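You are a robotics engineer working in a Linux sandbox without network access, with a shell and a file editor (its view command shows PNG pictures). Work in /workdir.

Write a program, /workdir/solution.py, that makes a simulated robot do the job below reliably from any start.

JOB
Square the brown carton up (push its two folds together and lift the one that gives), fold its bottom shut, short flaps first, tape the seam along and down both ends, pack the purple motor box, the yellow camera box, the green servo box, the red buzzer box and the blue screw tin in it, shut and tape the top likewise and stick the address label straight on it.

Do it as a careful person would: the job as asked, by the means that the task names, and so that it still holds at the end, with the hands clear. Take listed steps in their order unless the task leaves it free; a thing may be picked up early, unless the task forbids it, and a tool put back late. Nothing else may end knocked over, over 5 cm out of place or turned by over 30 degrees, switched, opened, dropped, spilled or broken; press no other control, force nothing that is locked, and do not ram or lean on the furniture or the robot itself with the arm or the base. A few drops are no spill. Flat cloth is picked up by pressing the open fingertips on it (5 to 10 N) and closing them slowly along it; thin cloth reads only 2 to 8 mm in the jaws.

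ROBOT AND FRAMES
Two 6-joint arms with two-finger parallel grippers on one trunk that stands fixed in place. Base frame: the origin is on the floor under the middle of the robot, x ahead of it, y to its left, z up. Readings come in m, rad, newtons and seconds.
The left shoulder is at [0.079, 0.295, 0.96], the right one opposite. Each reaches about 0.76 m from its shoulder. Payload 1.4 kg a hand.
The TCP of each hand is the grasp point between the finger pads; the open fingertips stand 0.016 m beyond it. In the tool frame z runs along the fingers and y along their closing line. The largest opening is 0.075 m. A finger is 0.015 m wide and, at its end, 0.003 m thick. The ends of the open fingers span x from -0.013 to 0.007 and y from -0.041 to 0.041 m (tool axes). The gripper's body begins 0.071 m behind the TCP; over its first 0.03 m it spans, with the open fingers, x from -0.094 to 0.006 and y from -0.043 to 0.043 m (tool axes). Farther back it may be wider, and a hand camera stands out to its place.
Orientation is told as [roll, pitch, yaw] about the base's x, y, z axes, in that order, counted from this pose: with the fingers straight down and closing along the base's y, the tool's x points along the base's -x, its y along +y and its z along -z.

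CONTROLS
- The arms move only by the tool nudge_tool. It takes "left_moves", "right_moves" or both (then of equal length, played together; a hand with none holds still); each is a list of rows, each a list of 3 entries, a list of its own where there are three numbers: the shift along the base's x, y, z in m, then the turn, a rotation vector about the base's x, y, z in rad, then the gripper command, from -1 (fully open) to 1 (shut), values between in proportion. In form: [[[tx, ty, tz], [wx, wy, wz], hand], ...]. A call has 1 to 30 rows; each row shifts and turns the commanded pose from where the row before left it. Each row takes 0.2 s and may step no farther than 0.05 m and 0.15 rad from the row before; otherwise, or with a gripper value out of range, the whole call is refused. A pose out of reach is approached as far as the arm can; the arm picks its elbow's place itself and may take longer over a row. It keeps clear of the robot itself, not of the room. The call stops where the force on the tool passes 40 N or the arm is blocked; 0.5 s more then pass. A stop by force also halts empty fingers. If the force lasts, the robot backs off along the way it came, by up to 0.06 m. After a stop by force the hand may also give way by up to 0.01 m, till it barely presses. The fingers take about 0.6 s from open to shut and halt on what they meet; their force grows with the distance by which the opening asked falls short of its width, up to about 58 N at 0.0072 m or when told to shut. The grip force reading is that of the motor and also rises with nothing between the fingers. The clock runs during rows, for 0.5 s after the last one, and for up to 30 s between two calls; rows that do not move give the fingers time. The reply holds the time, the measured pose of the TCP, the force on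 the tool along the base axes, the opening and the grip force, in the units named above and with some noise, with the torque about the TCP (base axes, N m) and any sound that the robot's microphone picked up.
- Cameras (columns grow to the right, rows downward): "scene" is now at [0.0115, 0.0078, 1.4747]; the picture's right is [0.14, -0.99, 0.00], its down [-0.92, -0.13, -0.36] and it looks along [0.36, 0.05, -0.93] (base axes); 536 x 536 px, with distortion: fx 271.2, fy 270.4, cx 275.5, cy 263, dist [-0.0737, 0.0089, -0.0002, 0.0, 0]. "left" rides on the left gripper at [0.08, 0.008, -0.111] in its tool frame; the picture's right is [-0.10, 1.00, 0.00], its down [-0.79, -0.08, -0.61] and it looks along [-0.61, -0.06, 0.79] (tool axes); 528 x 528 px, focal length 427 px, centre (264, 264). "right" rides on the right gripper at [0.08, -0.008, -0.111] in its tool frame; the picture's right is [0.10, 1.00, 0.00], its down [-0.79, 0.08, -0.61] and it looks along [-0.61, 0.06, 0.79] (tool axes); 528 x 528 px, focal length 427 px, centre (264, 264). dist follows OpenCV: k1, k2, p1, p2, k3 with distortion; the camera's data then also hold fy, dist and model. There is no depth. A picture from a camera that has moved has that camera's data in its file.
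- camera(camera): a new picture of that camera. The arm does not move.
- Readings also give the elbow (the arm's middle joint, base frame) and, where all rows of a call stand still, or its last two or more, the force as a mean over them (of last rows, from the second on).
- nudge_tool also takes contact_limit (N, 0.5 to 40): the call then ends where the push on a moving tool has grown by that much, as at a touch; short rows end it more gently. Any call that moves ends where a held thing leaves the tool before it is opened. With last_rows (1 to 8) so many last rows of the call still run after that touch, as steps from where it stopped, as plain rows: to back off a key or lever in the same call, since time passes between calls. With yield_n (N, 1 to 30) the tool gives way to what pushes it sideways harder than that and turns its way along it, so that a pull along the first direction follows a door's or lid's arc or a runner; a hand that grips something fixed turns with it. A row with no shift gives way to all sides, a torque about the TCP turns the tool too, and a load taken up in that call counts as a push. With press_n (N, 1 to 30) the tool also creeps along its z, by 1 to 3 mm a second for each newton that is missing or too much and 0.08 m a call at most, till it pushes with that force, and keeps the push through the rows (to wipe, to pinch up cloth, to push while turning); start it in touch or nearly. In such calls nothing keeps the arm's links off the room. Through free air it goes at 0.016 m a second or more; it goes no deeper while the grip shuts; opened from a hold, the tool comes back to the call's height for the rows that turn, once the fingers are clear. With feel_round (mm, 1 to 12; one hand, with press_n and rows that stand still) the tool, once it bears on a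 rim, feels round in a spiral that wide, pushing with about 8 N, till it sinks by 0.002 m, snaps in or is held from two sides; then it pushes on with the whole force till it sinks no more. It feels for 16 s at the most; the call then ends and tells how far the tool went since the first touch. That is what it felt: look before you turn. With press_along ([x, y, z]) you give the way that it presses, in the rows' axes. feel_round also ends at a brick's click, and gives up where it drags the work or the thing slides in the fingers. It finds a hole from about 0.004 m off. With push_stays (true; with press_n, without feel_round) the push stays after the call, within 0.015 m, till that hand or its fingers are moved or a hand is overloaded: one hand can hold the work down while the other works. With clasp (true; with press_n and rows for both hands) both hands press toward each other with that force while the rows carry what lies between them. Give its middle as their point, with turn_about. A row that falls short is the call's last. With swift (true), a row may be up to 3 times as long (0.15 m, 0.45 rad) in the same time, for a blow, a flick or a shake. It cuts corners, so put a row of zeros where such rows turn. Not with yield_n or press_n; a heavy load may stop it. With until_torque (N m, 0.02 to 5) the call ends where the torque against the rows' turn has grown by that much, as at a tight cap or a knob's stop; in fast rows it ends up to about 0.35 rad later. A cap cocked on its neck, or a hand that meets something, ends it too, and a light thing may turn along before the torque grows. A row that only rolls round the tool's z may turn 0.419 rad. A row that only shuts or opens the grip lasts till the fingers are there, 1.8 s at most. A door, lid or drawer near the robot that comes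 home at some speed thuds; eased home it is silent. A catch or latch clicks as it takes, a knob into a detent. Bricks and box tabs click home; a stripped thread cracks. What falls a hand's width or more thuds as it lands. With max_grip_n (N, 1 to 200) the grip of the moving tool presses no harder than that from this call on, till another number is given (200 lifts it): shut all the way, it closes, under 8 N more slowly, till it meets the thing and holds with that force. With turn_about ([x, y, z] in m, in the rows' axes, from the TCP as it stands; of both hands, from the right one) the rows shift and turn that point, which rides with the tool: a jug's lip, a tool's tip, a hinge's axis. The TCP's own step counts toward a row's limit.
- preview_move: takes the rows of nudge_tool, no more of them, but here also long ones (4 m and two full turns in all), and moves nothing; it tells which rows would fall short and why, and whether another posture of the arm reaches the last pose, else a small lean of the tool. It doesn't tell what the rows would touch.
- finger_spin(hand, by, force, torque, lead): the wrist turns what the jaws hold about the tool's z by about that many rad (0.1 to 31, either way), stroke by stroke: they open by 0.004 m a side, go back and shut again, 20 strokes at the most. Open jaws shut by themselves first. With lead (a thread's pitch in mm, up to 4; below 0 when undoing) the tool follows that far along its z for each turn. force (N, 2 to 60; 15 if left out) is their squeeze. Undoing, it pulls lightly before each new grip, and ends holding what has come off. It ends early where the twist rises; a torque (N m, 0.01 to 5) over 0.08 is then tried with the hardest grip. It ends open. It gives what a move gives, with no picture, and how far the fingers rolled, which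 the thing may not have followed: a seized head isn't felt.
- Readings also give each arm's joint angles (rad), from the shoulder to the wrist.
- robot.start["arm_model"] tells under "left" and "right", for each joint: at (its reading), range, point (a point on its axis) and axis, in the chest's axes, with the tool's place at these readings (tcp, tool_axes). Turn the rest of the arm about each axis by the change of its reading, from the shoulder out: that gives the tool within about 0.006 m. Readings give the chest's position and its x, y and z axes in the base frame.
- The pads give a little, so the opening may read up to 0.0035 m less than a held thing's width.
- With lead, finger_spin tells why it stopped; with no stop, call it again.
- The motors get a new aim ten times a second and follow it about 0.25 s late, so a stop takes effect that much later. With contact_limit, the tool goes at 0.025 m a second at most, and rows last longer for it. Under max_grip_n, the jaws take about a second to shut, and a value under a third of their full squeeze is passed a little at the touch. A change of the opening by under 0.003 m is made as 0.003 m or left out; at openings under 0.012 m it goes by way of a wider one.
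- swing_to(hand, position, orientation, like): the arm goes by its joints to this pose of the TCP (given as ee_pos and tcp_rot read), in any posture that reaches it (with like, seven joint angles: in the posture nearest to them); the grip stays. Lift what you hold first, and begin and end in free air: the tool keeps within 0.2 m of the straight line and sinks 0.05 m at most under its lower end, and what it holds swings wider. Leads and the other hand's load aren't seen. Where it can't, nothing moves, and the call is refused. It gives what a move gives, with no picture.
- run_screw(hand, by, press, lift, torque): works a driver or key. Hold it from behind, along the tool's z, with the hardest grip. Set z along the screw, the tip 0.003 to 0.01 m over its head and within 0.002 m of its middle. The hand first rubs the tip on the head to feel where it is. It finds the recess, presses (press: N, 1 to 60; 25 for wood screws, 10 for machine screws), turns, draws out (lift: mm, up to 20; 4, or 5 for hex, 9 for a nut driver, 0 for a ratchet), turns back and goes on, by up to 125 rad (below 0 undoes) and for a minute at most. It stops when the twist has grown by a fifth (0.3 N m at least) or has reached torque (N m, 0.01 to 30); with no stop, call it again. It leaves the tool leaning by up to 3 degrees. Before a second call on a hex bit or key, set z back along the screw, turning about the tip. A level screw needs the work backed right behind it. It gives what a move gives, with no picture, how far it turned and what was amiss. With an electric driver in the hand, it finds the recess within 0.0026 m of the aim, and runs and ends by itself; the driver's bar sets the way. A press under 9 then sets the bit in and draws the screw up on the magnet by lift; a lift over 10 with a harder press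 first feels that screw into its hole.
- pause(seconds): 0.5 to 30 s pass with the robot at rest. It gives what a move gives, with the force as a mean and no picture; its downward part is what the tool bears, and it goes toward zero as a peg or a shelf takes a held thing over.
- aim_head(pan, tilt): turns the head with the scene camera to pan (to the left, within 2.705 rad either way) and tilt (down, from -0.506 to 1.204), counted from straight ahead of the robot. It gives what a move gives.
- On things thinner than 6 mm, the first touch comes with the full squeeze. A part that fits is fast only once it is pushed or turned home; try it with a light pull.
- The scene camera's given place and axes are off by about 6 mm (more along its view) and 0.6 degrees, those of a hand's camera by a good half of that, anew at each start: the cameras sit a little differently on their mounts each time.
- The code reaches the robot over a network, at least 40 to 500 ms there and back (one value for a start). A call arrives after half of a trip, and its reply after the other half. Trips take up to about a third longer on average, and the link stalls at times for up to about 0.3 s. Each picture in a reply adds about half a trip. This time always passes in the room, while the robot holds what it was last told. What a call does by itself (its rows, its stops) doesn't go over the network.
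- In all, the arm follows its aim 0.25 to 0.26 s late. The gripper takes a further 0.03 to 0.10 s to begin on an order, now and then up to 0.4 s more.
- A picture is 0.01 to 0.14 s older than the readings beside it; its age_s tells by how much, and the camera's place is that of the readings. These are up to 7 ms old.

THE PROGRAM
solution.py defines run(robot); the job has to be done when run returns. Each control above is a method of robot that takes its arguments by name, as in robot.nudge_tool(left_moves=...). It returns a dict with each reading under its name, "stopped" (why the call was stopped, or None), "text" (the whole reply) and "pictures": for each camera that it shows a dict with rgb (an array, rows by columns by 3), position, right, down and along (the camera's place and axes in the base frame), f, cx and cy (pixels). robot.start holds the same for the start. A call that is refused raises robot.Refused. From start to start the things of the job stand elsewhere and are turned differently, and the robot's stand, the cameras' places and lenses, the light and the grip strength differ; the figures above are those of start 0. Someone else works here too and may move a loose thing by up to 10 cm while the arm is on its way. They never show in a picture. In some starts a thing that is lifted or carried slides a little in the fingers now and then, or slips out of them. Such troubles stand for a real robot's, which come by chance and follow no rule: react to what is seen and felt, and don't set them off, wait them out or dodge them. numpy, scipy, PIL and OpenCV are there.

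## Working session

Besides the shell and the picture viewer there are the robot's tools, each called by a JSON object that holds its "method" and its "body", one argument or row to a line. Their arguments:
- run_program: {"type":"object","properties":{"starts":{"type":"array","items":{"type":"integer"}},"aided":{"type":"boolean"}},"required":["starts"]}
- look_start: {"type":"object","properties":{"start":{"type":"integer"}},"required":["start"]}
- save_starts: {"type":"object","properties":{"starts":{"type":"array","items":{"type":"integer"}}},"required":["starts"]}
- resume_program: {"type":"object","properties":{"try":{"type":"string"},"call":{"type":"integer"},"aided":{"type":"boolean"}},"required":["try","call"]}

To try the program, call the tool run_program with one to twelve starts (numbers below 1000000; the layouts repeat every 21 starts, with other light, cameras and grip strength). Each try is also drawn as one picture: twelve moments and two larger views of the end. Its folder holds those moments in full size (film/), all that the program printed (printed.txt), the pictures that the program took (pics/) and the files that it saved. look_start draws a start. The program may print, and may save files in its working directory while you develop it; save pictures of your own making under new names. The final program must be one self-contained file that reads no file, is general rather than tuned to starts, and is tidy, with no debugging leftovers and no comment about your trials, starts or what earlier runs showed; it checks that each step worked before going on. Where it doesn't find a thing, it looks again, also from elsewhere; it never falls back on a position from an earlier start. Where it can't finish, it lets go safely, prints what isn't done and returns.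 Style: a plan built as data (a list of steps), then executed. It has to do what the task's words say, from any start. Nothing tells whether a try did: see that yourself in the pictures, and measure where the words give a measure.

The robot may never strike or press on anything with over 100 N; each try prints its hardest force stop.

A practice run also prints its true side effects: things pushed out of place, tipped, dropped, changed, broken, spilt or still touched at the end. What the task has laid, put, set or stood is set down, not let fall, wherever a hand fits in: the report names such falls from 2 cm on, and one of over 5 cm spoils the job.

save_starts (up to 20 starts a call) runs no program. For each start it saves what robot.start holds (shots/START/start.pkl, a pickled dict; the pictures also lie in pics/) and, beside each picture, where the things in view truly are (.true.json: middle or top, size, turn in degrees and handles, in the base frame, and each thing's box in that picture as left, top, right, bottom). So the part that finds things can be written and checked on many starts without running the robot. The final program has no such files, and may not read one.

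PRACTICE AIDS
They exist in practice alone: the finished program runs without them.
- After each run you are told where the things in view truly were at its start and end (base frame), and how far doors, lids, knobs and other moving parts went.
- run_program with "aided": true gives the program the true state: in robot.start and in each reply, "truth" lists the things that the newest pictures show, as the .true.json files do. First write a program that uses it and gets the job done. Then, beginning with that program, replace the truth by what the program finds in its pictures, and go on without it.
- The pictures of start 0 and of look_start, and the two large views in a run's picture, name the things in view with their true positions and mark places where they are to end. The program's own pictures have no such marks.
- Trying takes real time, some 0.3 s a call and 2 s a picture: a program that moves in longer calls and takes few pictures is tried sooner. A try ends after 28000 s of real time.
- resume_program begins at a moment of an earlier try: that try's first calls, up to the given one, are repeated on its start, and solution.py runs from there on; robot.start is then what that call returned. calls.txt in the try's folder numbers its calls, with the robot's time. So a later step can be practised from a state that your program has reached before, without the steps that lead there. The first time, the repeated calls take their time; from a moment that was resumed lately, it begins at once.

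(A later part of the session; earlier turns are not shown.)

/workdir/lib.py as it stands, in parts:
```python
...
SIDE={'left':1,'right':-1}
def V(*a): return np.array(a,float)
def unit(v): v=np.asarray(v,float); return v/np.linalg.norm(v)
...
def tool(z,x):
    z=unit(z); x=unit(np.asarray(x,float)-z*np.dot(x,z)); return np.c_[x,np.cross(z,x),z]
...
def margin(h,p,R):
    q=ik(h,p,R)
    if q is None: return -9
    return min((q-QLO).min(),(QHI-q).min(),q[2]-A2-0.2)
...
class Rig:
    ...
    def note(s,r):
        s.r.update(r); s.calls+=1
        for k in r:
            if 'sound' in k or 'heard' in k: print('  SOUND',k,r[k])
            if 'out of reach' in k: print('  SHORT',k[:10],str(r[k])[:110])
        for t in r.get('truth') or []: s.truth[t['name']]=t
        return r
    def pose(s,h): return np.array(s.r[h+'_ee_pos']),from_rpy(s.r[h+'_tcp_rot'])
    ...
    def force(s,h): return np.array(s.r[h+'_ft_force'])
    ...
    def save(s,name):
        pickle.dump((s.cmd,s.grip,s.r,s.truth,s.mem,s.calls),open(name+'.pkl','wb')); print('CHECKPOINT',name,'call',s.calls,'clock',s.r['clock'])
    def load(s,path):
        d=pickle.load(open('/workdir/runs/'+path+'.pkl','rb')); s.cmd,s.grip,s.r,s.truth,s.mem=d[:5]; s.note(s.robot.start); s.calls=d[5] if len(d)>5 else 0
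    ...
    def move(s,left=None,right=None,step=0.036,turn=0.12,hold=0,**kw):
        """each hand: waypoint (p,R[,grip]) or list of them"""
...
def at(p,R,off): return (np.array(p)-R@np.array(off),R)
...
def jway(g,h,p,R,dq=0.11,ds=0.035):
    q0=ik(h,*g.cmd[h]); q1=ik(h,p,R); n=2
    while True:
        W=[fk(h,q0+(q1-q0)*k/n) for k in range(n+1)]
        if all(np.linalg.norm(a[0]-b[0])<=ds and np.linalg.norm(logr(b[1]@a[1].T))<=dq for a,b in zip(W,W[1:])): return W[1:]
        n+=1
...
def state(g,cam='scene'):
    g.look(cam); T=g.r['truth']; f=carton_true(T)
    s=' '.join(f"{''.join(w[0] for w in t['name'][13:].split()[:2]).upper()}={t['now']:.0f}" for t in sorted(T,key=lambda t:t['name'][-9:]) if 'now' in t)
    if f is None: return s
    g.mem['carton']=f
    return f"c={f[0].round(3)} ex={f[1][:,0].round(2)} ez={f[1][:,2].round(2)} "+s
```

```bash
cd /workdir && ls runs | tail -20 && cat lib.py
```

```text
021_start4
022_start4
023_start4
024_start4
025_start4
026_start4
027_start4
028_start4
029_start4
030_start4
031_start4
032_start4
033_start4
034_start4
035_start4
036_start4
037_start4
038_start4
039_start4
040_start4
import numpy as np, cv2, pickle, json
from scipy.spatial.transform import Rotation as Rot
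np.set_printoptions(precision=4,suppress=True,linewidth=170)
TABLE=0.74
X,Y,Z=np.eye(3)
DOWN=np.diag([-1.,1,-1])
SIDE={'left':1,'right':-1}
def V(*a): return np.array(a,float)
def unit(v): v=np.asarray(v,float); return v/np.linalg.norm(v)
def rv(v): return Rot.from_rotvec(v).as_matrix()
def logr(R): return Rot.from_matrix(R).as_rotvec()
def Rx(d): return rv(X*np.radians(d))
def Ry(d): return rv(Y*np.radians(d))
def Rz(d): return rv(Z*np.radians(d))
def from_rpy(a): return Rot.from_euler('xyz',a).as_matrix()@DOWN
def to_rpy(R): return Rot.from_matrix(R@DOWN).as_euler('xyz').tolist()
def tool(z,x):
    z=unit(z); x=unit(np.asarray(x,float)-z*np.dot(x,z)); return np.c_[x,np.cross(z,x),z]
QLO=V(-2.583,-1.536,0.035,-1.536,0.035,-2.059); QHI=V(3.019,2.059,3.054,1.536,3.107,2.059)
L1,L2,A2=0.264,np.hypot(0.245,0.06),np.arctan2(0.06,0.245)
T0=np.array([[0,0,1.],[0,1,0],[-1,0,0]])
def ik(h,p,R):
    s=SIDE[h]
    w=p-0.1663*R[:,2]-0.044*R[:,0]-V(0.06,0.3*s,0.96)
    az=np.arctan2(w[1],w[0])
    M=rv(-Z*az)@R@T0.T
    pitch=np.arctan2(-M[2,0],M[0,0]); yaw=np.arcsin(np.clip(M[1,0],-1,1)); roll=np.arctan2(-M[1,2],M[1,1])
    r=np.hypot(w[0],w[1])-0.02-0.074*np.cos(pitch); z=w[2]+0.074*np.sin(pitch)
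    d=np.hypot(r,z); c=(d*d-L1*L1-L2*L2)/(2*L1*L2)
    if abs(c)>1: return None
    bend=np.arccos(c)
    q2=np.arctan2(r,z)-np.arctan2(L2*np.sin(bend),L1+L2*np.cos(bend))
    q3=bend+A2
    return V(-s*az,q2,q3,pitch-q2-q3+np.pi/2,np.pi/2+s*yaw,-s*roll)
def chain(h,q):
    s=SIDE[h]
    R=rv(-s*q[0]*Z); p0=V(0.06,0.3*s,0.96); p1=p0+R@V(0.02,0,0)
    R=R@rv(Y*q[1]); ay=R[:,1]; p2=p1+R@V(0,0,0.264)
    R=R@rv(Y*(q[2]-np.pi/2)); p3=p2+R@V(0.245,0,0.06)
    R=R@rv(Y*q[3]); p4=p3+R@V(0.074,0,0); a5=s*R[:,2]
    R=R@rv(s*Z*(q[4]-np.pi/2)); a6=-s*R[:,0]
    R=R@rv(-s*X*q[5]); p=p4+R@V(0.1663,0,-0.044)
    return np.array([p0,p1,p2,p3,p4,p4]),np.array([-s*Z,ay,ay,ay,a5,a6]),p,R@T0
def fk(h,q): return chain(h,q)[2:]
def jac(h,q):
    P,A,p,R=chain(h,q); return np.vstack([np.cross(A,p-P).T,A.T])
def margin(h,p,R):
    q=ik(h,p,R)
    if q is None: return -9
    return min((q-QLO).min(),(QHI-q).min(),q[2]-A2-0.2)
def grip_for(w): return float(np.clip(1-2*w/0.075,-1,1))

class Cam:
    def __init__(s,d):
        s.rgb=d.get('rgb'); s.p=np.array(d['position'],float)
        s.R=Rot.from_matrix(np.array([d['right'],d['down'],d['along']],float).T).as_matrix()
        s.K=np.array([[d['f'],0,d['cx']],[0,d.get('fy',d['f']),d['cy']],[0,0,1.]]); s.dist=np.array(d.get('dist',np.zeros(5)),float)
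    def project(s,P):
        c=(np.asarray(P,float)-s.p)@s.R; x=c[...,:2]/c[...,2:]; r2=(x*x).sum(-1,keepdims=True)
        x=x*(1+s.dist[0]*r2+s.dist[1]*r2*r2)
        return x*[s.K[0,0],s.K[1,1]]+s.K[:2,2]
    def ray(s,uv):
        d=(np.asarray(uv,float)-s.K[:2,2])/[s.K[0,0],s.K[1,1]]; x=d.copy()
        for _ in range(8):
            r2=(x*x).sum(-1,keepdims=True); x=d/(1+s.dist[0]*r2+s.dist[1]*r2*r2)
        return np.concatenate([x,np.ones_like(x[...,:1])],-1)@s.R.T
    def hit(s,uv,z):
        r=s.ray(uv); return s.p+r*((z-s.p[2])/r[...,2:])
def load_cam(path):
    d=json.load(open(path[:-4]+'.json')); d['rgb']=cv2.imread(path)[...,::-1].copy(); return Cam(d)

class Rig:
    def __init__(s,robot):
        s.robot=robot; s.r=dict(robot.start); s.truth={}; s.calls=-1; s.mem={}; s.note(robot.start)
        s.cmd={h:s.pose(h) for h in SIDE}; s.grip={h:grip_for(s.r[h+'_opening']) for h in SIDE}
    def note(s,r):
        s.r.update(r); s.calls+=1
        for k in r:
            if 'sound' in k or 'heard' in k: print('  SOUND',k,r[k])
            if 'out of reach' in k: print('  SHORT',k[:10],str(r[k])[:110])
        for t in r.get('truth') or []: s.truth[t['name']]=t
        return r
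    def pose(s,h): return np.array(s.r[h+'_ee_pos']),from_rpy(s.r[h+'_tcp_rot'])
    def q(s,h): return np.delete(np.array(s.r[h+'_joint angles']),2)
    def force(s,h): return np.array(s.r[h+'_ft_force'])
    def look(s,c='scene'): return Cam(s.note(s.robot.camera(camera=c))['pictures'][c])
    def save(s,name):
        pickle.dump((s.cmd,s.grip,s.r,s.truth,s.mem,s.calls),open(name+'.pkl','wb')); print('CHECKPOINT',name,'call',s.calls,'clock',s.r['clock'])
    def load(s,path):
        d=pickle.load(open('/workdir/runs/'+path+'.pkl','rb')); s.cmd,s.grip,s.r,s.truth,s.mem=d[:5]; s.note(s.robot.start); s.calls=d[5] if len(d)>5 else 0
    def swing(s,h,p,R):
        s.note(s.robot.swing_to(hand=h,position=[float(a) for a in p],orientation=to_rpy(R))); s.cmd[h]=(np.array(p,float),R)
    def move(s,left=None,right=None,step=0.036,turn=0.12,hold=0,**kw):
        """each hand: waypoint (p,R[,grip]) or list of them"""
        way={h:(w if isinstance(w,list) else [w]) for h,w in (('left',left),('right',right)) if w is not None}
        n=max(len(w) for w in way.values()); rows={h:[] for h in way}; cur={h:s.cmd[h]+(s.grip[h],) for h in way}; track={h:[] for h in way}
        for i in range(n):
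            seg={}
            for h,w in way.items():
                t=w[min(i,len(w)-1)]; p,R,g=cur[h]
                t=(p if t[0] is None else np.array(t[0],float),R if t[1] is None else t[1],t[2] if len(t)>2 else g)
                seg[h]=(t[0]-p,logr(t[1]@R.T),t[2]); 
            k=max(1,*[int(np.ceil(max(np.linalg.norm(d)/step,np.linalg.norm(w)/turn)-1e-6)) for d,w,g in seg.values()])
            for h,(d,w,g) in seg.items():
                for j in range(k):
                    rows[h].append([(d/k).tolist(),(w/k).tolist(),float(g)]); cur[h]=(cur[h][0]+d/k,rv(w/k)@cur[h][1],g); track[h].append(cur[h])
        for h in way:
            rows[h]+=[[[0,0,0],[0,0,0],float(cur[h][2])]]*hold; track[h]+=[cur[h]]*hold
        N=len(next(iter(rows.values())))
        for a in range(0,N,30):
            r=s.note(s.robot.nudge_tool(**{h+'_moves':rows[h][a:a+30] for h in way},**kw))
            for h in way:
                t=track[h][min(a+30,N)-1]; s.cmd[h]=t[:2]; s.grip[h]=t[2]
            for h in way:
                if any(k.startswith(h) and 'out of reach' in k for k in r): s.cmd[h]=s.pose(h)
            if r['stopped']:
                if 'contact_limit' not in kw: print('  STOPPED',r['stopped'][:95])
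                for h in way: s.cmd[h]=s.pose(h)
                return r['stopped']
    def hand(s,h,w,hold=3,**kw): return s.move(**{h:(None,None,grip_for(w))},hold=hold,**kw)
    def show(s,h,tag=''):
        p,R=s.pose(h); print(f"{tag} t={s.r['clock']} {h} p={p} err={((p-s.cmd[h][0])*1000).round(1)} rot={np.degrees(logr(R@s.cmd[h][1].T)).round(1)} F={s.force(h)} T={s.r[h+'_ft_torque']} open={s.r[h+'_opening']} g={s.r[h+'_grasp_force']}")
    def angles(s):
        b=s.truth.get('brown carton',{})
        return ' '.join(f"{''.join(w[0] for w in n[13:].split()[:2]).upper()}={t['now']:.0f}" for n,t in sorted(s.truth.items()) if 'now' in t)+f" | {b.get('centre')} yaw {b.get('yaw')} tilt {b.get('tilt')}"
def tip(p,R): return (np.array(p)-0.016*R[:,2]+0.003*R[:,0],R)
def at(p,R,off): return (np.array(p)-R@np.array(off),R)
def brief(g,names=('left wall','left bottom flap','right bottom flap','front bottom flap','back bottom flap')):
    g.look(); b=g.truth['brown carton']; T={t['name']:t for t in g.r['truth']}
    return ' '.join(f"{''.join(w[0] for w in n.split()[:2]).upper()}={T['brown carton '+n]['now']:.0f}" if 'brown carton '+n in T else '?' for n in names)+f" {b['centre']} y{b['yaw']:.0f} t{b['tilt']}"
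CAMP={'left':V(0.08,0.008,-0.111),'right':V(0.08,-0.008,-0.111)}
CAMA={'left':unit([-0.61,-0.06,0.79]),'right':unit([-0.61,0.06,0.79])}
def viewpose(h,target,d,dist,up=0.25):
    """tool pose whose camera looks along d at target; target appears above the fingers"""
    d=unit(d); a=unit(CAMA[h]+V(-0.79,0,-0.61)*up); best=None
    R0=Rot.align_vectors([d],[a])[0].as_matrix()
    for k in range(0,360,10):
        R=rv(d*np.radians(k))@R0; p=target-d*dist-R@CAMP[h]; m=min(margin(h,p,R),0.3)+0.5*(p[2]-(target-d*dist)[2])
        if best is None or m>best[0]: best=(m,p,R)
    return best[1:]
def jway(g,h,p,R,dq=0.11,ds=0.035):
    q0=ik(h,*g.cmd[h]); q1=ik(h,p,R); n=2
    while True:
        W=[fk(h,q0+(q1-q0)*k/n) for k in range(n+1)]
        if all(np.linalg.norm(a[0]-b[0])<=ds and np.linalg.norm(logr(b[1]@a[1].T))<=dq for a,b in zip(W,W[1:])): return W[1:]
        n+=1
def gunR(t,e):
    e=np.radians(e); u=-np.cos(e)*t-np.sin(e)*Z; v=-np.sin(e)*t+np.cos(e)*Z; return np.c_[u,v,np.cross(u,v)]
def graspR(al,flip):
    a=np.radians(al); z=V(np.sin(a),0,-np.cos(a)); y=Y*flip; return np.c_[np.cross(y,z),y,z]
def aimpose(h,target,d,dist,x=-Z,up=0.15):
    a=unit(CAMA[h]+V(0.79,0,0.61)*up); R=Rot.align_vectors([unit(d),x],[a,X],weights=[np.inf,1])[0].as_matrix()
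    return target-unit(d)*dist-R@CAMP[h],R
def gun_true(t):
    from scipy.optimize import least_squares
    c=np.array(t['centre']); hd=np.array(t['handles'][0])-c
    best=None
    for k in range(12):
        def f(w):
            R=rv(w); d=(np.degrees(np.arctan2(R[1,0],R[0,0]))-t['yaw']+180)%360-180
            return np.r_[(R@V(-0.094,-0.016,0)-hd)*1000,d*np.hypot(R[0,0],R[1,0]),np.degrees(np.arccos(np.clip(R[2,2],-1,1)))-t['tilt']]
        s=least_squares(f,Rot.random(random_state=k).as_rotvec())
        if best is None or s.cost<best.cost: best=s
    return c,rv(best.x)
def carton_true(T):
    """carton frame (x to left wall, y front->back, z bottom->top) from truth list"""
    A=[];B=[]; W={'front':(-Y*0.0765,X),'back':(Y*0.0765,-X),'left':(X*0.112,Y),'right':(-X*0.112,-Y)}
    for t in T:
        n=t['name'].split()
        if n[0]!='brown' or len(n)<4 or n[2] not in W: continue
        c,ax=W[n[2]]
        if n[3]=='wall': a=c; b=t['centre']; ax=-Z
        else:
            s=-1 if n[3]=='bottom' else 1; a=c+Z*s*(0.045 if n[2] in('front','back') else 0.042); b=t['pivot']; ax=-s*ax
        for k in (-0.06,0.06): A.append(a+k*ax); B.append(np.array(b)+k*np.array(t['axis']))
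    if len(A)<4: return None
    A=np.array(A);B=np.array(B); R=Rot.align_vectors(B-B.mean(0),A-A.mean(0))[0].as_matrix()
    return B.mean(0)-R@A.mean(0),R
def state(g,cam='scene'):
    g.look(cam); T=g.r['truth']; f=carton_true(T)
    s=' '.join(f"{''.join(w[0] for w in t['name'][13:].split()[:2]).upper()}={t['now']:.0f}" for t in sorted(T,key=lambda t:t['name'][-9:]) if 'now' in t)
    if f is None: return s
    g.mem['carton']=f
    return f"c={f[0].round(3)} ex={f[1][:,0].round(2)} ez={f[1][:,2].round(2)} "+s
```

```bash
cd /workdir && cat solution.py && ls runs/040_start4 && cat shots/4/pics/*scene*.true.json | head -150
```

```text
import sys; sys.path.insert(0,'/workdir')
from lib import *
def axes(f,h):
    c,R=f; n=unit(R[:,0]*V(1,1,0))*SIDE[h]; return c,n,np.cross(n,Z)*SIDE[h]
def arc(f,h,a,r=0.058,gap=0.002,tilt=30,pitch=15):
    c,n,m=axes(f,h); c=c+n*0.112+Z*0.042; a=np.radians(a); d=-np.sin(a)*n+np.cos(a)*Z; o=np.cos(a)*n+np.sin(a)*Z
    R=tool(-Z+m*np.tan(np.radians(pitch))-n*np.tan(np.radians(tilt)),n)
    return at(c+r*d+gap*o+m*0.005,R,V(-0.008,0,0.016))
def pinch(f,h,dz=0):
    c,n,m=axes(f,h); return c+n*0.045-m*0.0765+Z*(0.045+0.052+dz),tool(-Z-n*0.75,n)
def run(robot):
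    g=Rig(robot); g.load('035_start4/a'); f=g.mem['f']; h='left'; k='right'
    g.move(left=(g.cmd['left'][0]+V(-0.05,0.05,0.03),None,1),right=(None,None,0))
    g.move(left=jway(g,h,*arc(f,h,0,0.10,0.03)),right=jway(g,k,*pinch(f,k,0.06)),hold=1)
    g.move(right=pinch(f,k),left=arc(f,h,0,gap=0.02),step=0.015); g.hand(k,0); g.move(right=pinch(f,k,-0.004)); g.show(k)
    g.save('s')
    corr=np.zeros(3)
    def go(A,see=True,fb=1,**kw):
        W=[arc(f,h,a,**kw) for a in A]
        g.move(**{h:[(p+corr*fb,R) for p,R in W]},step=0.008); e=g.pose(h)[0]-W[-1][0]; corr[:]=fb*np.clip(corr-0.8*e,-0.025,0.025)
        if see: s=state(g); print(A[-1],g.force(h),(e*1000).round(),(corr*1000).round(),s[:21],' '.join(w for w in s.split() if w[:2] in('LW','LB','FB','BB','BT')))
    for i,a in enumerate(range(0,91,10)): go([a],i%2==1)
    g.save('a')
    if g.truth['brown carton left bottom flap']['now']<70: return
    go([70,50,30],fb=0)
    for a in (50,70,80,90): go([a],a==90)
    g.note(robot.pause(seconds=30)); go([70,50,30],fb=0)
    for a in (50,70,85,100,110,120,130): go([a],a==130)
    go([110,90,70,50],fb=0)
    for a in (85,100,110,120,130): go([a],a==130)
    g.note(robot.pause(seconds=15)); go([110,90,70,50],fb=0)
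    g.save('b')
a.pkl
calls.txt
film
film.png
pics
printed.txt
s.pkl
solution.py
{"time_s": 0.0, "things": [{"name": "brown carton", "centre": [0.453, 0.122, 0.742], "size": [0.22, 0.091, 0.004], "yaw": -90.0, "tilt": 0, "foot_top_z": [0.74, 0.743]}, {"name": "purple motor box", "centre": [0.457, 0.342, 0.764], "size": [0.045, 0.045, 0.048], "yaw": 11.0, "tilt": 0, "foot_top_z": [0.74, 0.788], "box": [198, 262, 216, 281]}, {"name": "brown carton inside", "top": [0.414, 0.122, 0.818], "size": [0.208, 0.138], "yaw": -90.0}, {"name": "yellow camera box", "centre": [0.638, -0.199, 0.758], "size": [0.042, 0.042, 0.036], "yaw": -35.0, "tilt": 0, "foot_top_z": [0.74, 0.776], "box": [360, 242, 378, 261]}, {"name": "green servo box", "centre": [0.503, -0.2, 0.757], "size": [0.05, 0.03, 0.034], "yaw": -158.0, "tilt": 0, "foot_top_z": [0.74, 0.774], "box": [362, 274, 379, 294]}, {"name": "red buzzer box", "centre": [0.374, 0.324, 0.753], "size": [0.052, 0.028, 0.026], "yaw": 97.0, "tilt": 0, "foot_top_z": [0.74, 0.766], "box": [195, 289, 215, 301]}, {"name": "blue screw tin", "centre": [0.631, -0.108, 0.756], "size": [0.044, 0.044, 0.032], "yaw": -2.0, "tilt": 0, "foot_top_z": [0.74, 0.772], "box": [336, 243, 351, 257]}, {"name": "address label", "centre": [0.608, 0.371, 0.815], "size": [0.076, 0.114, 0.0], "yaw": -114.0, "tilt": 0, "foot_top_z": [0.814, 0.816]}, {"name": "brown carton left bottom flap", "centre": [0.373, 0.157, 0.748], "handles": [[0.344, 0.133, 0.749]], "moves": "turns", "axis": [0.0, -1.0, 0.03], "pivot": [0.412, 0.157, 0.748], "now": 0.0, "shut_open": [90.0, 0.0], "box": [230, 291, 280, 319]}, {"name": "brown carton front bottom flap", "centre": [0.37, 0.122, 0.742], "handles": [[0.34, 0.157, 0.742]], "moves": "turns", "axis": [0.0, 1.0, 0.0], "pivot": [0.408,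 0.122, 0.742], "now": 0.0, "shut_open": [90.0, 0.0], "box": [230, 299, 298, 325]}, {"name": "brown carton left wall", "centre": [0.453, 0.157, 0.748], "moves": "turns", "axis": [-1.0, 0.0, 0.0], "pivot": [0.454, 0.082, 0.749], "now": 2.0, "shut_open": [90.0, 0.0], "box": [235, 270, 285, 296]}, {"name": "brown carton left top flap", "centre": [0.533, 0.158, 0.748], "handles": [[0.563, 0.158, 0.748]], "moves": "turns", "axis": [0.0, 1.0, -0.03], "pivot": [0.495, 0.157, 0.748], "now": 0.0, "shut_open": [90.0, 0.0], "box": [243, 253, 287, 274]}, {"name": "red tape gun", "centre": [0.534, -0.318, 0.769], "size": [0.307, 0.125, 0.058], "yaw": 3.0, "tilt": 0, "foot_top_z": [0.74, 0.798], "handles": [[0.441, -0.339, 0.769]], "box": [384, 240, 426, 326]}, {"name": "brown carton front top flap", "centre": [0.537, 0.122, 0.742], "handles": [[0.567, 0.123, 0.742]], "moves": "turns", "axis": [0.0, -1.0, 0.0], "pivot": [0.499, 0.122, 0.742], "now": 0.0, "shut_open": [90.0, 0.0], "box": [253, 253, 289, 274]}, {"name": "brown carton back bottom flap", "centre": [0.37, -0.028, 0.751], "handles": [[0.341, -0.064, 0.751]], "moves": "turns", "axis": [0.0, -1.0, 0.0], "pivot": [0.408, -0.028, 0.751], "now": 0.0, "shut_open": [90.0, 0.0], "box": [277, 298, 349, 331]}, {"name": "brown carton back wall", "centre": [0.454, -0.028, 0.751], "moves": "turns", "axis": [-1.0, 0.0, 0.0], "pivot": [0.455, -0.138, 0.749], "now": 178.0, "shut_open": [90.0, 0.0], "box": [280, 273, 351, 309]}]}
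```

View /workdir/start0/pics/000_scene.png

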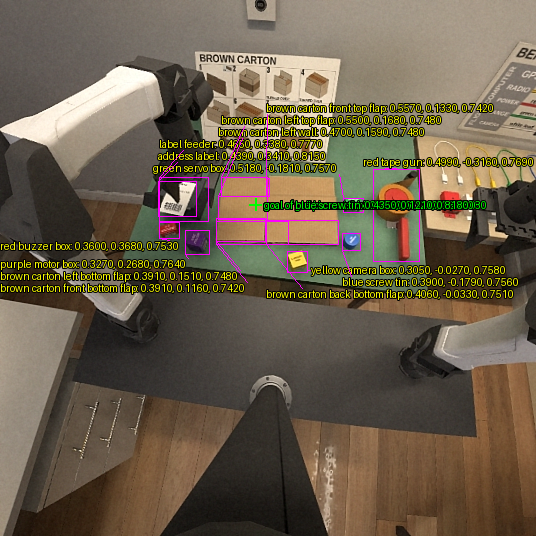

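View /workdir/runs/040_start4/film.png

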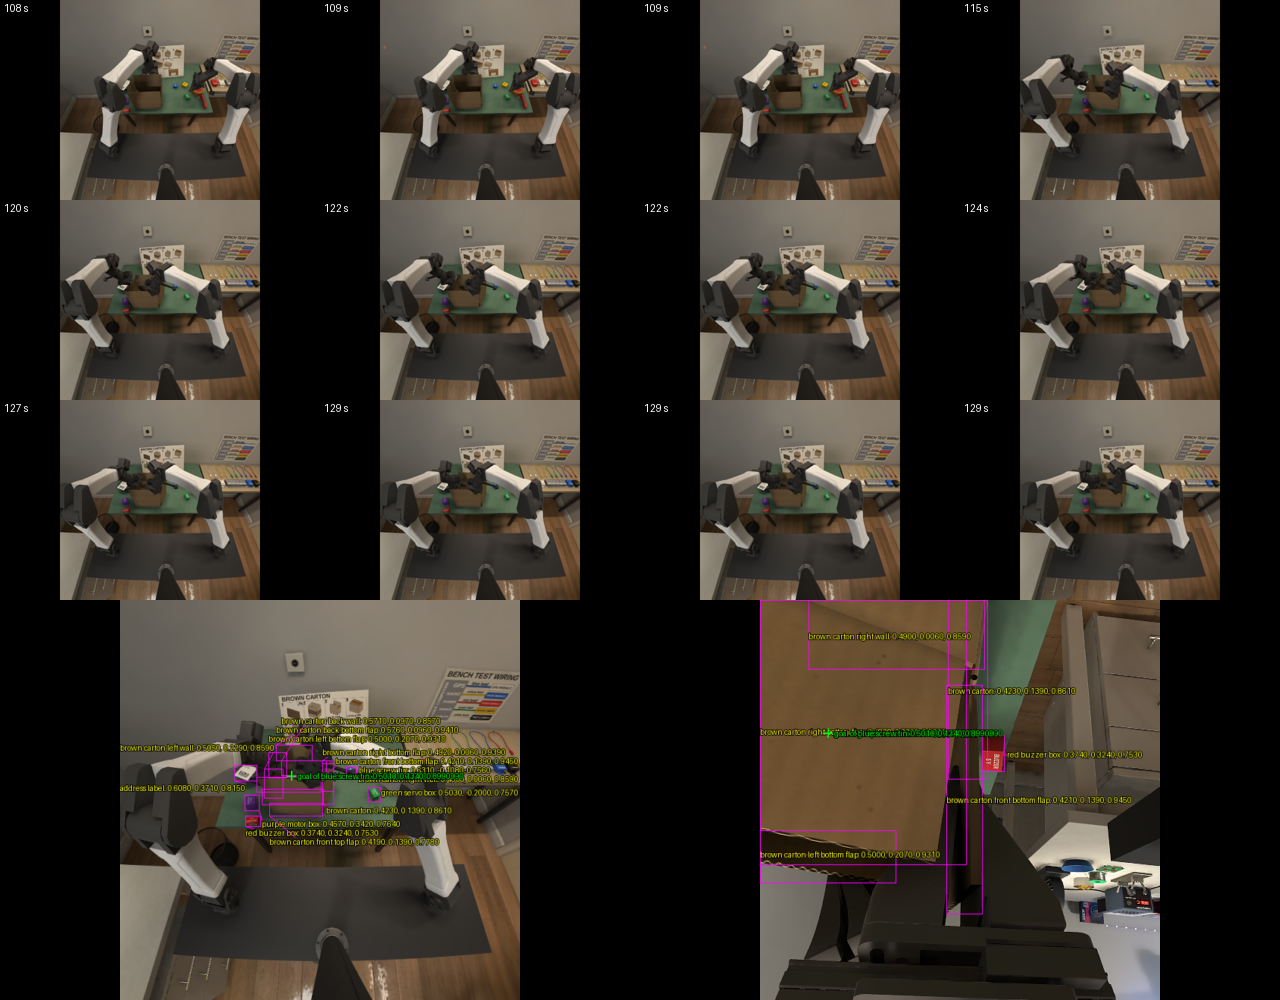

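```bash
cd /workdir && cat runs/040_start4/printed.txt; cat runs/037_start4/solution.py; cat runs/037_start4/printed.txt; cat runs/039_start4/solution.py; cat runs/039_start4/printed.txt
```

```text
 t=117.6 right p=[0.3957 0.0888 0.9547] err=[-1.9 -0.9  0.4] rot=[-0.4  0.6 -0.2] F=[5.7 5.6 4.9] T=[-0.3, 0.14, -0.04] open=0.0025 g=54.0
CHECKPOINT s call 91 clock 117.6
10 [-4.7  3.  -3.1] [ 0.  3. -1.] [ 2. -4.  2.] c=[0.478 0.136 0.862] LW=72 LB=8 FB=0 BB=-4
30 [ 1.4 10.7 10.2] [4. 7. 4.] [ -3. -13.  -2.] c=[0.482 0.127 0.861] LW=68 LB=12 FB=-2 BB=-4
50 [-1.1 13.  17.6] [14.  4.  7.] [-21. -19. -13.] c=[0.49  0.122 0.861] LW=72 LB=25 FB=-6 BB=-4
70 [ 0.5 18.4 22.4] [20.  6.  6.] [-25. -25. -24.] c=[0.494 0.119 0.86 ] LW=75 LB=32 FB=-7 BB=-4
90 [-1.8 20.2 28.3] [34.  7. 11.] [-25. -25. -25.] c=[0.496 0.116 0.859] LW=77 LB=38 FB=-7 BB=-4
CHECKPOINT a call 106 clock 128.9
import sys; sys.path.insert(0,'/workdir')
from lib import *
PATH=[(0.010,0.066),(0.006,0.060),(0.000,0.055),(-0.008,0.051),(-0.016,0.048),(-0.024,0.044),(-0.032,0.038),(-0.038,0.028),(-0.040,0.014),(-0.040,-0.002)]
MORE=[(-0.040,-0.014),(-0.040,-0.026),(-0.038,-0.036)]
def wedge(f,h,o,z,pitch=18,tilt=0):
    c,R=f; n=R[:,0]*SIDE[h]; m=unit(np.cross(n,Z))*SIDE[h]; c=c+n*0.1135+Z*0.042
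    R=tool(-Z+m*np.tan(np.radians(pitch))-n*np.tan(np.radians(tilt)),n)
    return at(c+n*o+Z*z+m*0.005,R,V(-0.010,0,0.016))
def run(robot):
    g=Rig(robot); g.load('035_start4/a'); f=g.mem['f']; h='left'
    g.move(left=(g.cmd['left'][0]+V(-0.05,0.05,0.03),None,1),right=(None,None,1))
    g.move(left=jway(g,h,*wedge(f,h,0.010,0.10)),hold=1)
    corr=np.zeros(3)
    def go(A,see=True,**kw):
        W=[wedge(f,h,*a,**kw) for a in A]
        g.move(**{h:[(p+corr,R) for p,R in W]},step=0.005); e=g.pose(h)[0]-W[-1][0]; corr[0]-=0.7*e[0]
        if see: s=state(g); print(A[-1],g.force(h),(e*1000).round(),s[:21],' '.join(w for w in s.split() if w[:2] in('LW','LB','FB','BB','BT')))
    for a in PATH: go([a])
    g.save('a')
    if g.truth['brown carton left bottom flap']['now']<70: return
    up=(-0.04,0.075)
    go([up]); go(PATH[-1:]); g.note(robot.pause(seconds=30)); go([up])
    go(PATH[-1:],0); go(MORE,tilt=25); go([(-0.04,0.0),up]); go(PATH[-1:],0); go(MORE,0,tilt=25); g.note(robot.pause(seconds=15)); go([(-0.04,0.0),up])
    g.save('b')
(0.01, 0.066) [ 4.9 -1.8  2.3] [-2. -1. -1.] c=[0.474 0.135 0.861] LW=86 LB=0 FB=0 BB=-4
(0.006, 0.06) [ 2.2 -0.3  8.8] [1. 2. 3.] c=[0.477 0.136 0.862] LW=86 LB=1 FB=0 BB=-4
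(0.0, 0.055) [-0.6  0.3 11.1] [3. 3. 7.] c=[0.479 0.136 0.861] LW=86 LB=4 FB=0 BB=-4
(-0.008, 0.051) [-2.2  0.9 13.5] [ 5.  3. 10.] c=[0.481 0.136 0.861] LW=86 LB=11 FB=0 BB=-4
(-0.016, 0.048) [ 0.5 -0.6 13. ] [ 4.  1. 10.] c=[0.481 0.136 0.861] LW=86 LB=20 FB=0 BB=-4
(-0.024, 0.044) [-1.4  0.6  9.2] [ 1. -0.  9.] c=[0.478 0.136 0.861] LW=86 LB=27 FB=0 BB=-4
(-0.032, 0.038) [-0.8  0.5  7.4] [-1. -1.  7.] c=[0.476 0.136 0.861] LW=86 LB=36 FB=0 BB=-4
(-0.038, 0.028) [0.6 1.8 5.7] [-4. -0.  5.] c=[0.476 0.131 0.861] LW=86 LB=43 FB=0 BB=-4
(-0.04, 0.014) [-0.9  1.8  5.8] [-6. -0.  4.] c=[0.476 0.114 0.861] LW=86 LB=44 FB=-0 BB=-4
(-0.04, -0.002) [-1.7  0.8 11. ] [-1.  4.  8.] c=[0.478 0.109 0.861] LW=86 LB=49 FB=-0 BB=-4
CHECKPOINT a call 108 clock 124.4
import sys; sys.path.insert(0,'/workdir')
from lib import *
PATH=[(0.010,0.066,0),(0.006,0.060,0),(0.000,0.055,0),(-0.008,0.051,0),(-0.016,0.048,0),(-0.024,0.044,0),(-0.032,0.038,0),(-0.038,0.028,0),(-0.040,0.014,0),(-0.042,-0.002,0)]
MORE=[(-0.042,-0.016,25),(-0.042,-0.030,25),(-0.040,-0.038,25)]
def axes(f,h):
    c,R=f; n=unit(R[:,0]*V(1,1,0))*SIDE[h]; return c,n,np.cross(n,Z)*SIDE[h]
def wedge(f,h,o,z,tilt=0,pitch=18):
    c,n,m=axes(f,h); c=c+n*0.1135+Z*0.042
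    R=tool(-Z+m*np.tan(np.radians(pitch if h=='left' else 26))-n*np.tan(np.radians(tilt)),n)
    return at(c+n*o+Z*z+m*0.012,R,V(-0.010,0,0.016))
def pinch(f,h,dz=0):
    c,n,m=axes(f,h); return c+n*0.06-m*0.0765+Z*(0.045+0.05+dz),tool(-Z-n*0.75,n)
if __name__=='__main__':
    f=pickle.load(open('runs/035_start4/a.pkl','rb'))[4]['f']
    for h in SIDE: print([float(round(margin(h,*wedge(f,h,*a)),2)) for a in PATH+MORE],margin(h,*pinch(f,h)),margin(h,*pinch(f,h,0.06)))
def run(robot):
    g=Rig(robot); g.load('035_start4/a'); f=g.mem['f']; h='left'; k='right'
    g.move(left=(g.cmd['left'][0]+V(-0.05,0.05,0.03),None,1),right=(None,None,0))
    g.move(left=jway(g,h,*wedge(f,h,0.010,0.10)),right=jway(g,k,*pinch(f,k,0.06)),hold=1)
    g.move(right=pinch(f,k),step=0.015); g.hand(k,0); g.show(k)
    for i in range(6):
        print(state(g)); T=g.truth; a=T['brown carton left wall']['now'] if any(t['name']=='brown carton left wall' for t in g.r['truth']) else 180-T['brown carton back wall']['now']
        if abs(a-90)<0.7: break
        g.move(right=(g.cmd[k][0]+Y*0.153*np.radians(a-90),None),step=0.003)
    g.hand(k,0.03); g.move(right=(g.cmd[k][0]+V(0,-0.04,0.06),None)); print(state(g)); f=g.mem['f']=g.mem['carton']
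    g.move(left=wedge(f,h,0.010,0.09)); g.save('s')
    corr=np.zeros(3)
    def go(A,see=True):
        W=[wedge(f,h,*a) for a in A]
        g.move(**{h:[(p+corr,R) for p,R in W]},step=0.006); e=g.pose(h)[0]-W[-1][0]; corr[0]-=0.7*e[0]
        if see: s=state(g); print(A[-1],g.force(h),(e*1000).round(),s[:21],' '.join(w for w in s.split() if w[:2] in('LW','LB','FB','BB','BT')))
    for i,a in enumerate(PATH): go([a],i>3)
    g.save('a')
    if g.truth['brown carton left bottom flap']['now']<70: return
    up=(-0.03,0.075,25)
    go([up]); go([(-0.045,0.04,25)]+PATH[-1:]); g.note(robot.pause(seconds=30)); go([up])
    go([(-0.045,0.04,25)]+PATH[-1:],0); go(MORE); go([(-0.05,0.0,25),up]); go(PATH[-1:],0); go(MORE,0); g.note(robot.pause(seconds=15)); go([(-0.05,0.0,25),up])
    g.save('b')
 t=116.7 right p=[0.3958 0.0747 0.9554] err=[-1.8  0.  -0.9] rot=[-0.1  0.6 -0. ] F=[2.8 3.7 1.7] T=[-0.05, 0.03, -0.05] open=0.0025 g=53.6
c=[0.474 0.143 0.861] ex=[ 0.02  1.   -0.  ] ez=[ 0. -0. -1.] RT=-0 BW=96 RW=84 LW=84 LB=0 FB=1 RB=-3 BB=-4
c=[0.475 0.131 0.862] ex=[0.02 1.   0.01] ez=[ 0.01  0.01 -1.  ] RT=-0 FT=0 RW=84 LW=84 LB=0 FB=1 RB=-3 BB=-4
c=[0.476 0.115 0.862] ex=[0.02 1.   0.01] ez=[ 0.    0.01 -1.  ] RT=-0 FT=0 RW=85 LW=85 FB=1 LB=0 RB=-3 BB=-4
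c=[0.476 0.101 0.862] ex=[0.01 1.   0.  ] ez=[ 0.  0. -1.] RT=-0 FT=0 RW=85 LW=85 FB=1 RB=-3 LB=0 BB=-4
c=[0.476 0.089 0.862] ex=[0.01 1.   0.  ] ez=[ 0.  0. -1.] RT=-0 FT=0 RW=85 LW=85 FB=1 RB=-3 LB=0 BB=-4
c=[0.477 0.075 0.862] ex=[0.02 1.   0.  ] ez=[ 0.  0. -1.] RT=-0 FT=0 RW=86 LW=86 FB=1 RB=-3 LB=0 BB=-4
c=[0.476 0.064 0.861] ex=[ 0.01  1.   -0.  ] ez=[ 0. -0. -1.] RT=-0 BW=94 RW=86 LW=86 RB=-1 LB=0 FB=0 BB=-4
CHECKPOINT s call 106 clock 131.3
(-0.016, 0.048, 0) [-2.2  1.8 14.1] [ 3.  2. 11.] c=[0.482 0.064 0.861] LW=86 LB=15 FB=0 BB=-4
(-0.024, 0.044, 0) [-1.7  0.3 10.7] [ 3.  0. 11.] c=[0.482 0.064 0.861] LW=86 LB=25 FB=0 BB=-4
(-0.032, 0.038, 0) [-1.5  0.2  7.1] [ 0. -1.  9.] c=[0.48  0.064 0.861] LW=86 LB=34 FB=0 BB=-4
(-0.038, 0.028, 0) [-0.6  1.1  5.4] [-2. -0.  6.] c=[0.479 0.062 0.861] LW=86 LB=43 FB=-0 BB=-4
(-0.04, 0.014, 0) [-0.1  1.1  4.7] [-4.  3.  5.] c=[0.478 0.052 0.861] LW=86 LB=46 FB=-1 BB=-4
(-0.042, -0.002, 0) [-1.   2.2 10.9] [-1.  4.  7.] c=[0.479 0.038 0.861] LW=86 LB=50 FB=-1 BB=-4
CHECKPOINT a call 122 clock 142.6
```

```bash
cd /workdir
cat > solution.py <<'E'
import sys; sys.path.insert(0,'/workdir')
from lib import *
def axes(f,h):
    c,R=f; n=unit(R[:,0]*V(1,1,0))*SIDE[h]; return c,n,np.cross(n,Z)*SIDE[h]
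def press(f,h,th,dz=0,s=0.022,pitch=15):
    c,n,m=axes(f,h); c=c+n*0.112+Z*0.042+m*0.010; a=np.radians(th); d=-np.sin(a)*n+np.cos(a)*Z; o=np.cos(a)*n+np.sin(a)*Z
    tilt=np.interp(th,[0,20,65,100,130],[8,18,22,5,-12])
    R=tool(-Z+m*np.tan(np.radians(pitch))+n*np.tan(np.radians(tilt)),n)
    if th<=67: return at(c+0.076*d+0.0015*o+Z*dz,R,V(-0.013-s*0.707,0,0.016-s*0.707))
    return at(c+(0.076-s)*d+0.0015*o+Z*dz,R,V(np.interp(th,[67,90,120],[-0.013,-0.010,0.004]),0,0.016))
if __name__=='__main__':
    f=pickle.load(open('runs/035_start4/a.pkl','rb'))[4]['f']
    for h in SIDE: print([float(round(margin(h,*press(f,h,a)),2)) for a in range(0,131,10)],margin(h,*press(f,h,0,0.04)))
def run(robot):
    g=Rig(robot); g.load('035_start4/a'); f=g.mem['f']; h='left'
    g.move(left=(g.cmd['left'][0]+V(-0.05,0.05,0.03),None,1),right=(None,None,1))
    g.move(left=jway(g,h,*press(f,h,0,0.04)),hold=1)
    corr=np.zeros(3)
    def st(): s=state(g); return s[:21]+' '+' '.join(w for w in s.split() if w[:2] in('LW','LB','FB','BB','BT'))
    def go(A,see=False,fb=1,dz=0):
        W=[press(f,h,a,dz) for a in A]
        g.move(**{h:[(p+corr*fb,R) for p,R in W]},step=0.008 if fb else 0.02); e=g.pose(h)[0]-W[-1][0]; corr[:]=fb*np.clip(corr-0.7*e,-0.012,0.012)
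        if see: print(A[-1],g.force(h),(e*1000).round(),(corr*1000).round(),st())
    go([0],fb=0,dz=0.004); corr[2]=-0.006
    for i,a in enumerate(range(0,91,10)): go([a],i%2==1)
    g.save('a')
    if g.truth['brown carton left bottom flap']['now']<70: return
    def rel(a0):
        go(list(range(a0,29,-20)),fb=0,dz=0.005); print('rest',st())
    def down(a1):
        for a in range(50,a1+1,10): go([a],a==a1)
    rel(90); down(90); g.note(robot.pause(seconds=30)); rel(90)
    down(130); rel(130); down(130); g.note(robot.pause(seconds=15)); rel(130)
    g.save('b')
E
python solution.py
```

```text
[0.41, 0.36, 0.32, 0.31, 0.3, 0.31, 0.32, 0.38, 0.46, 0.54, 0.62, 0.7, 0.77, 0.76] 0.23825884461427993
[-9.0, -9.0, -9.0, -9.0, -9.0, -9.0, -9.0, -9.0, -9.0, -9.0, -9.0, -9.0, -9.0, 0.02] -9
```

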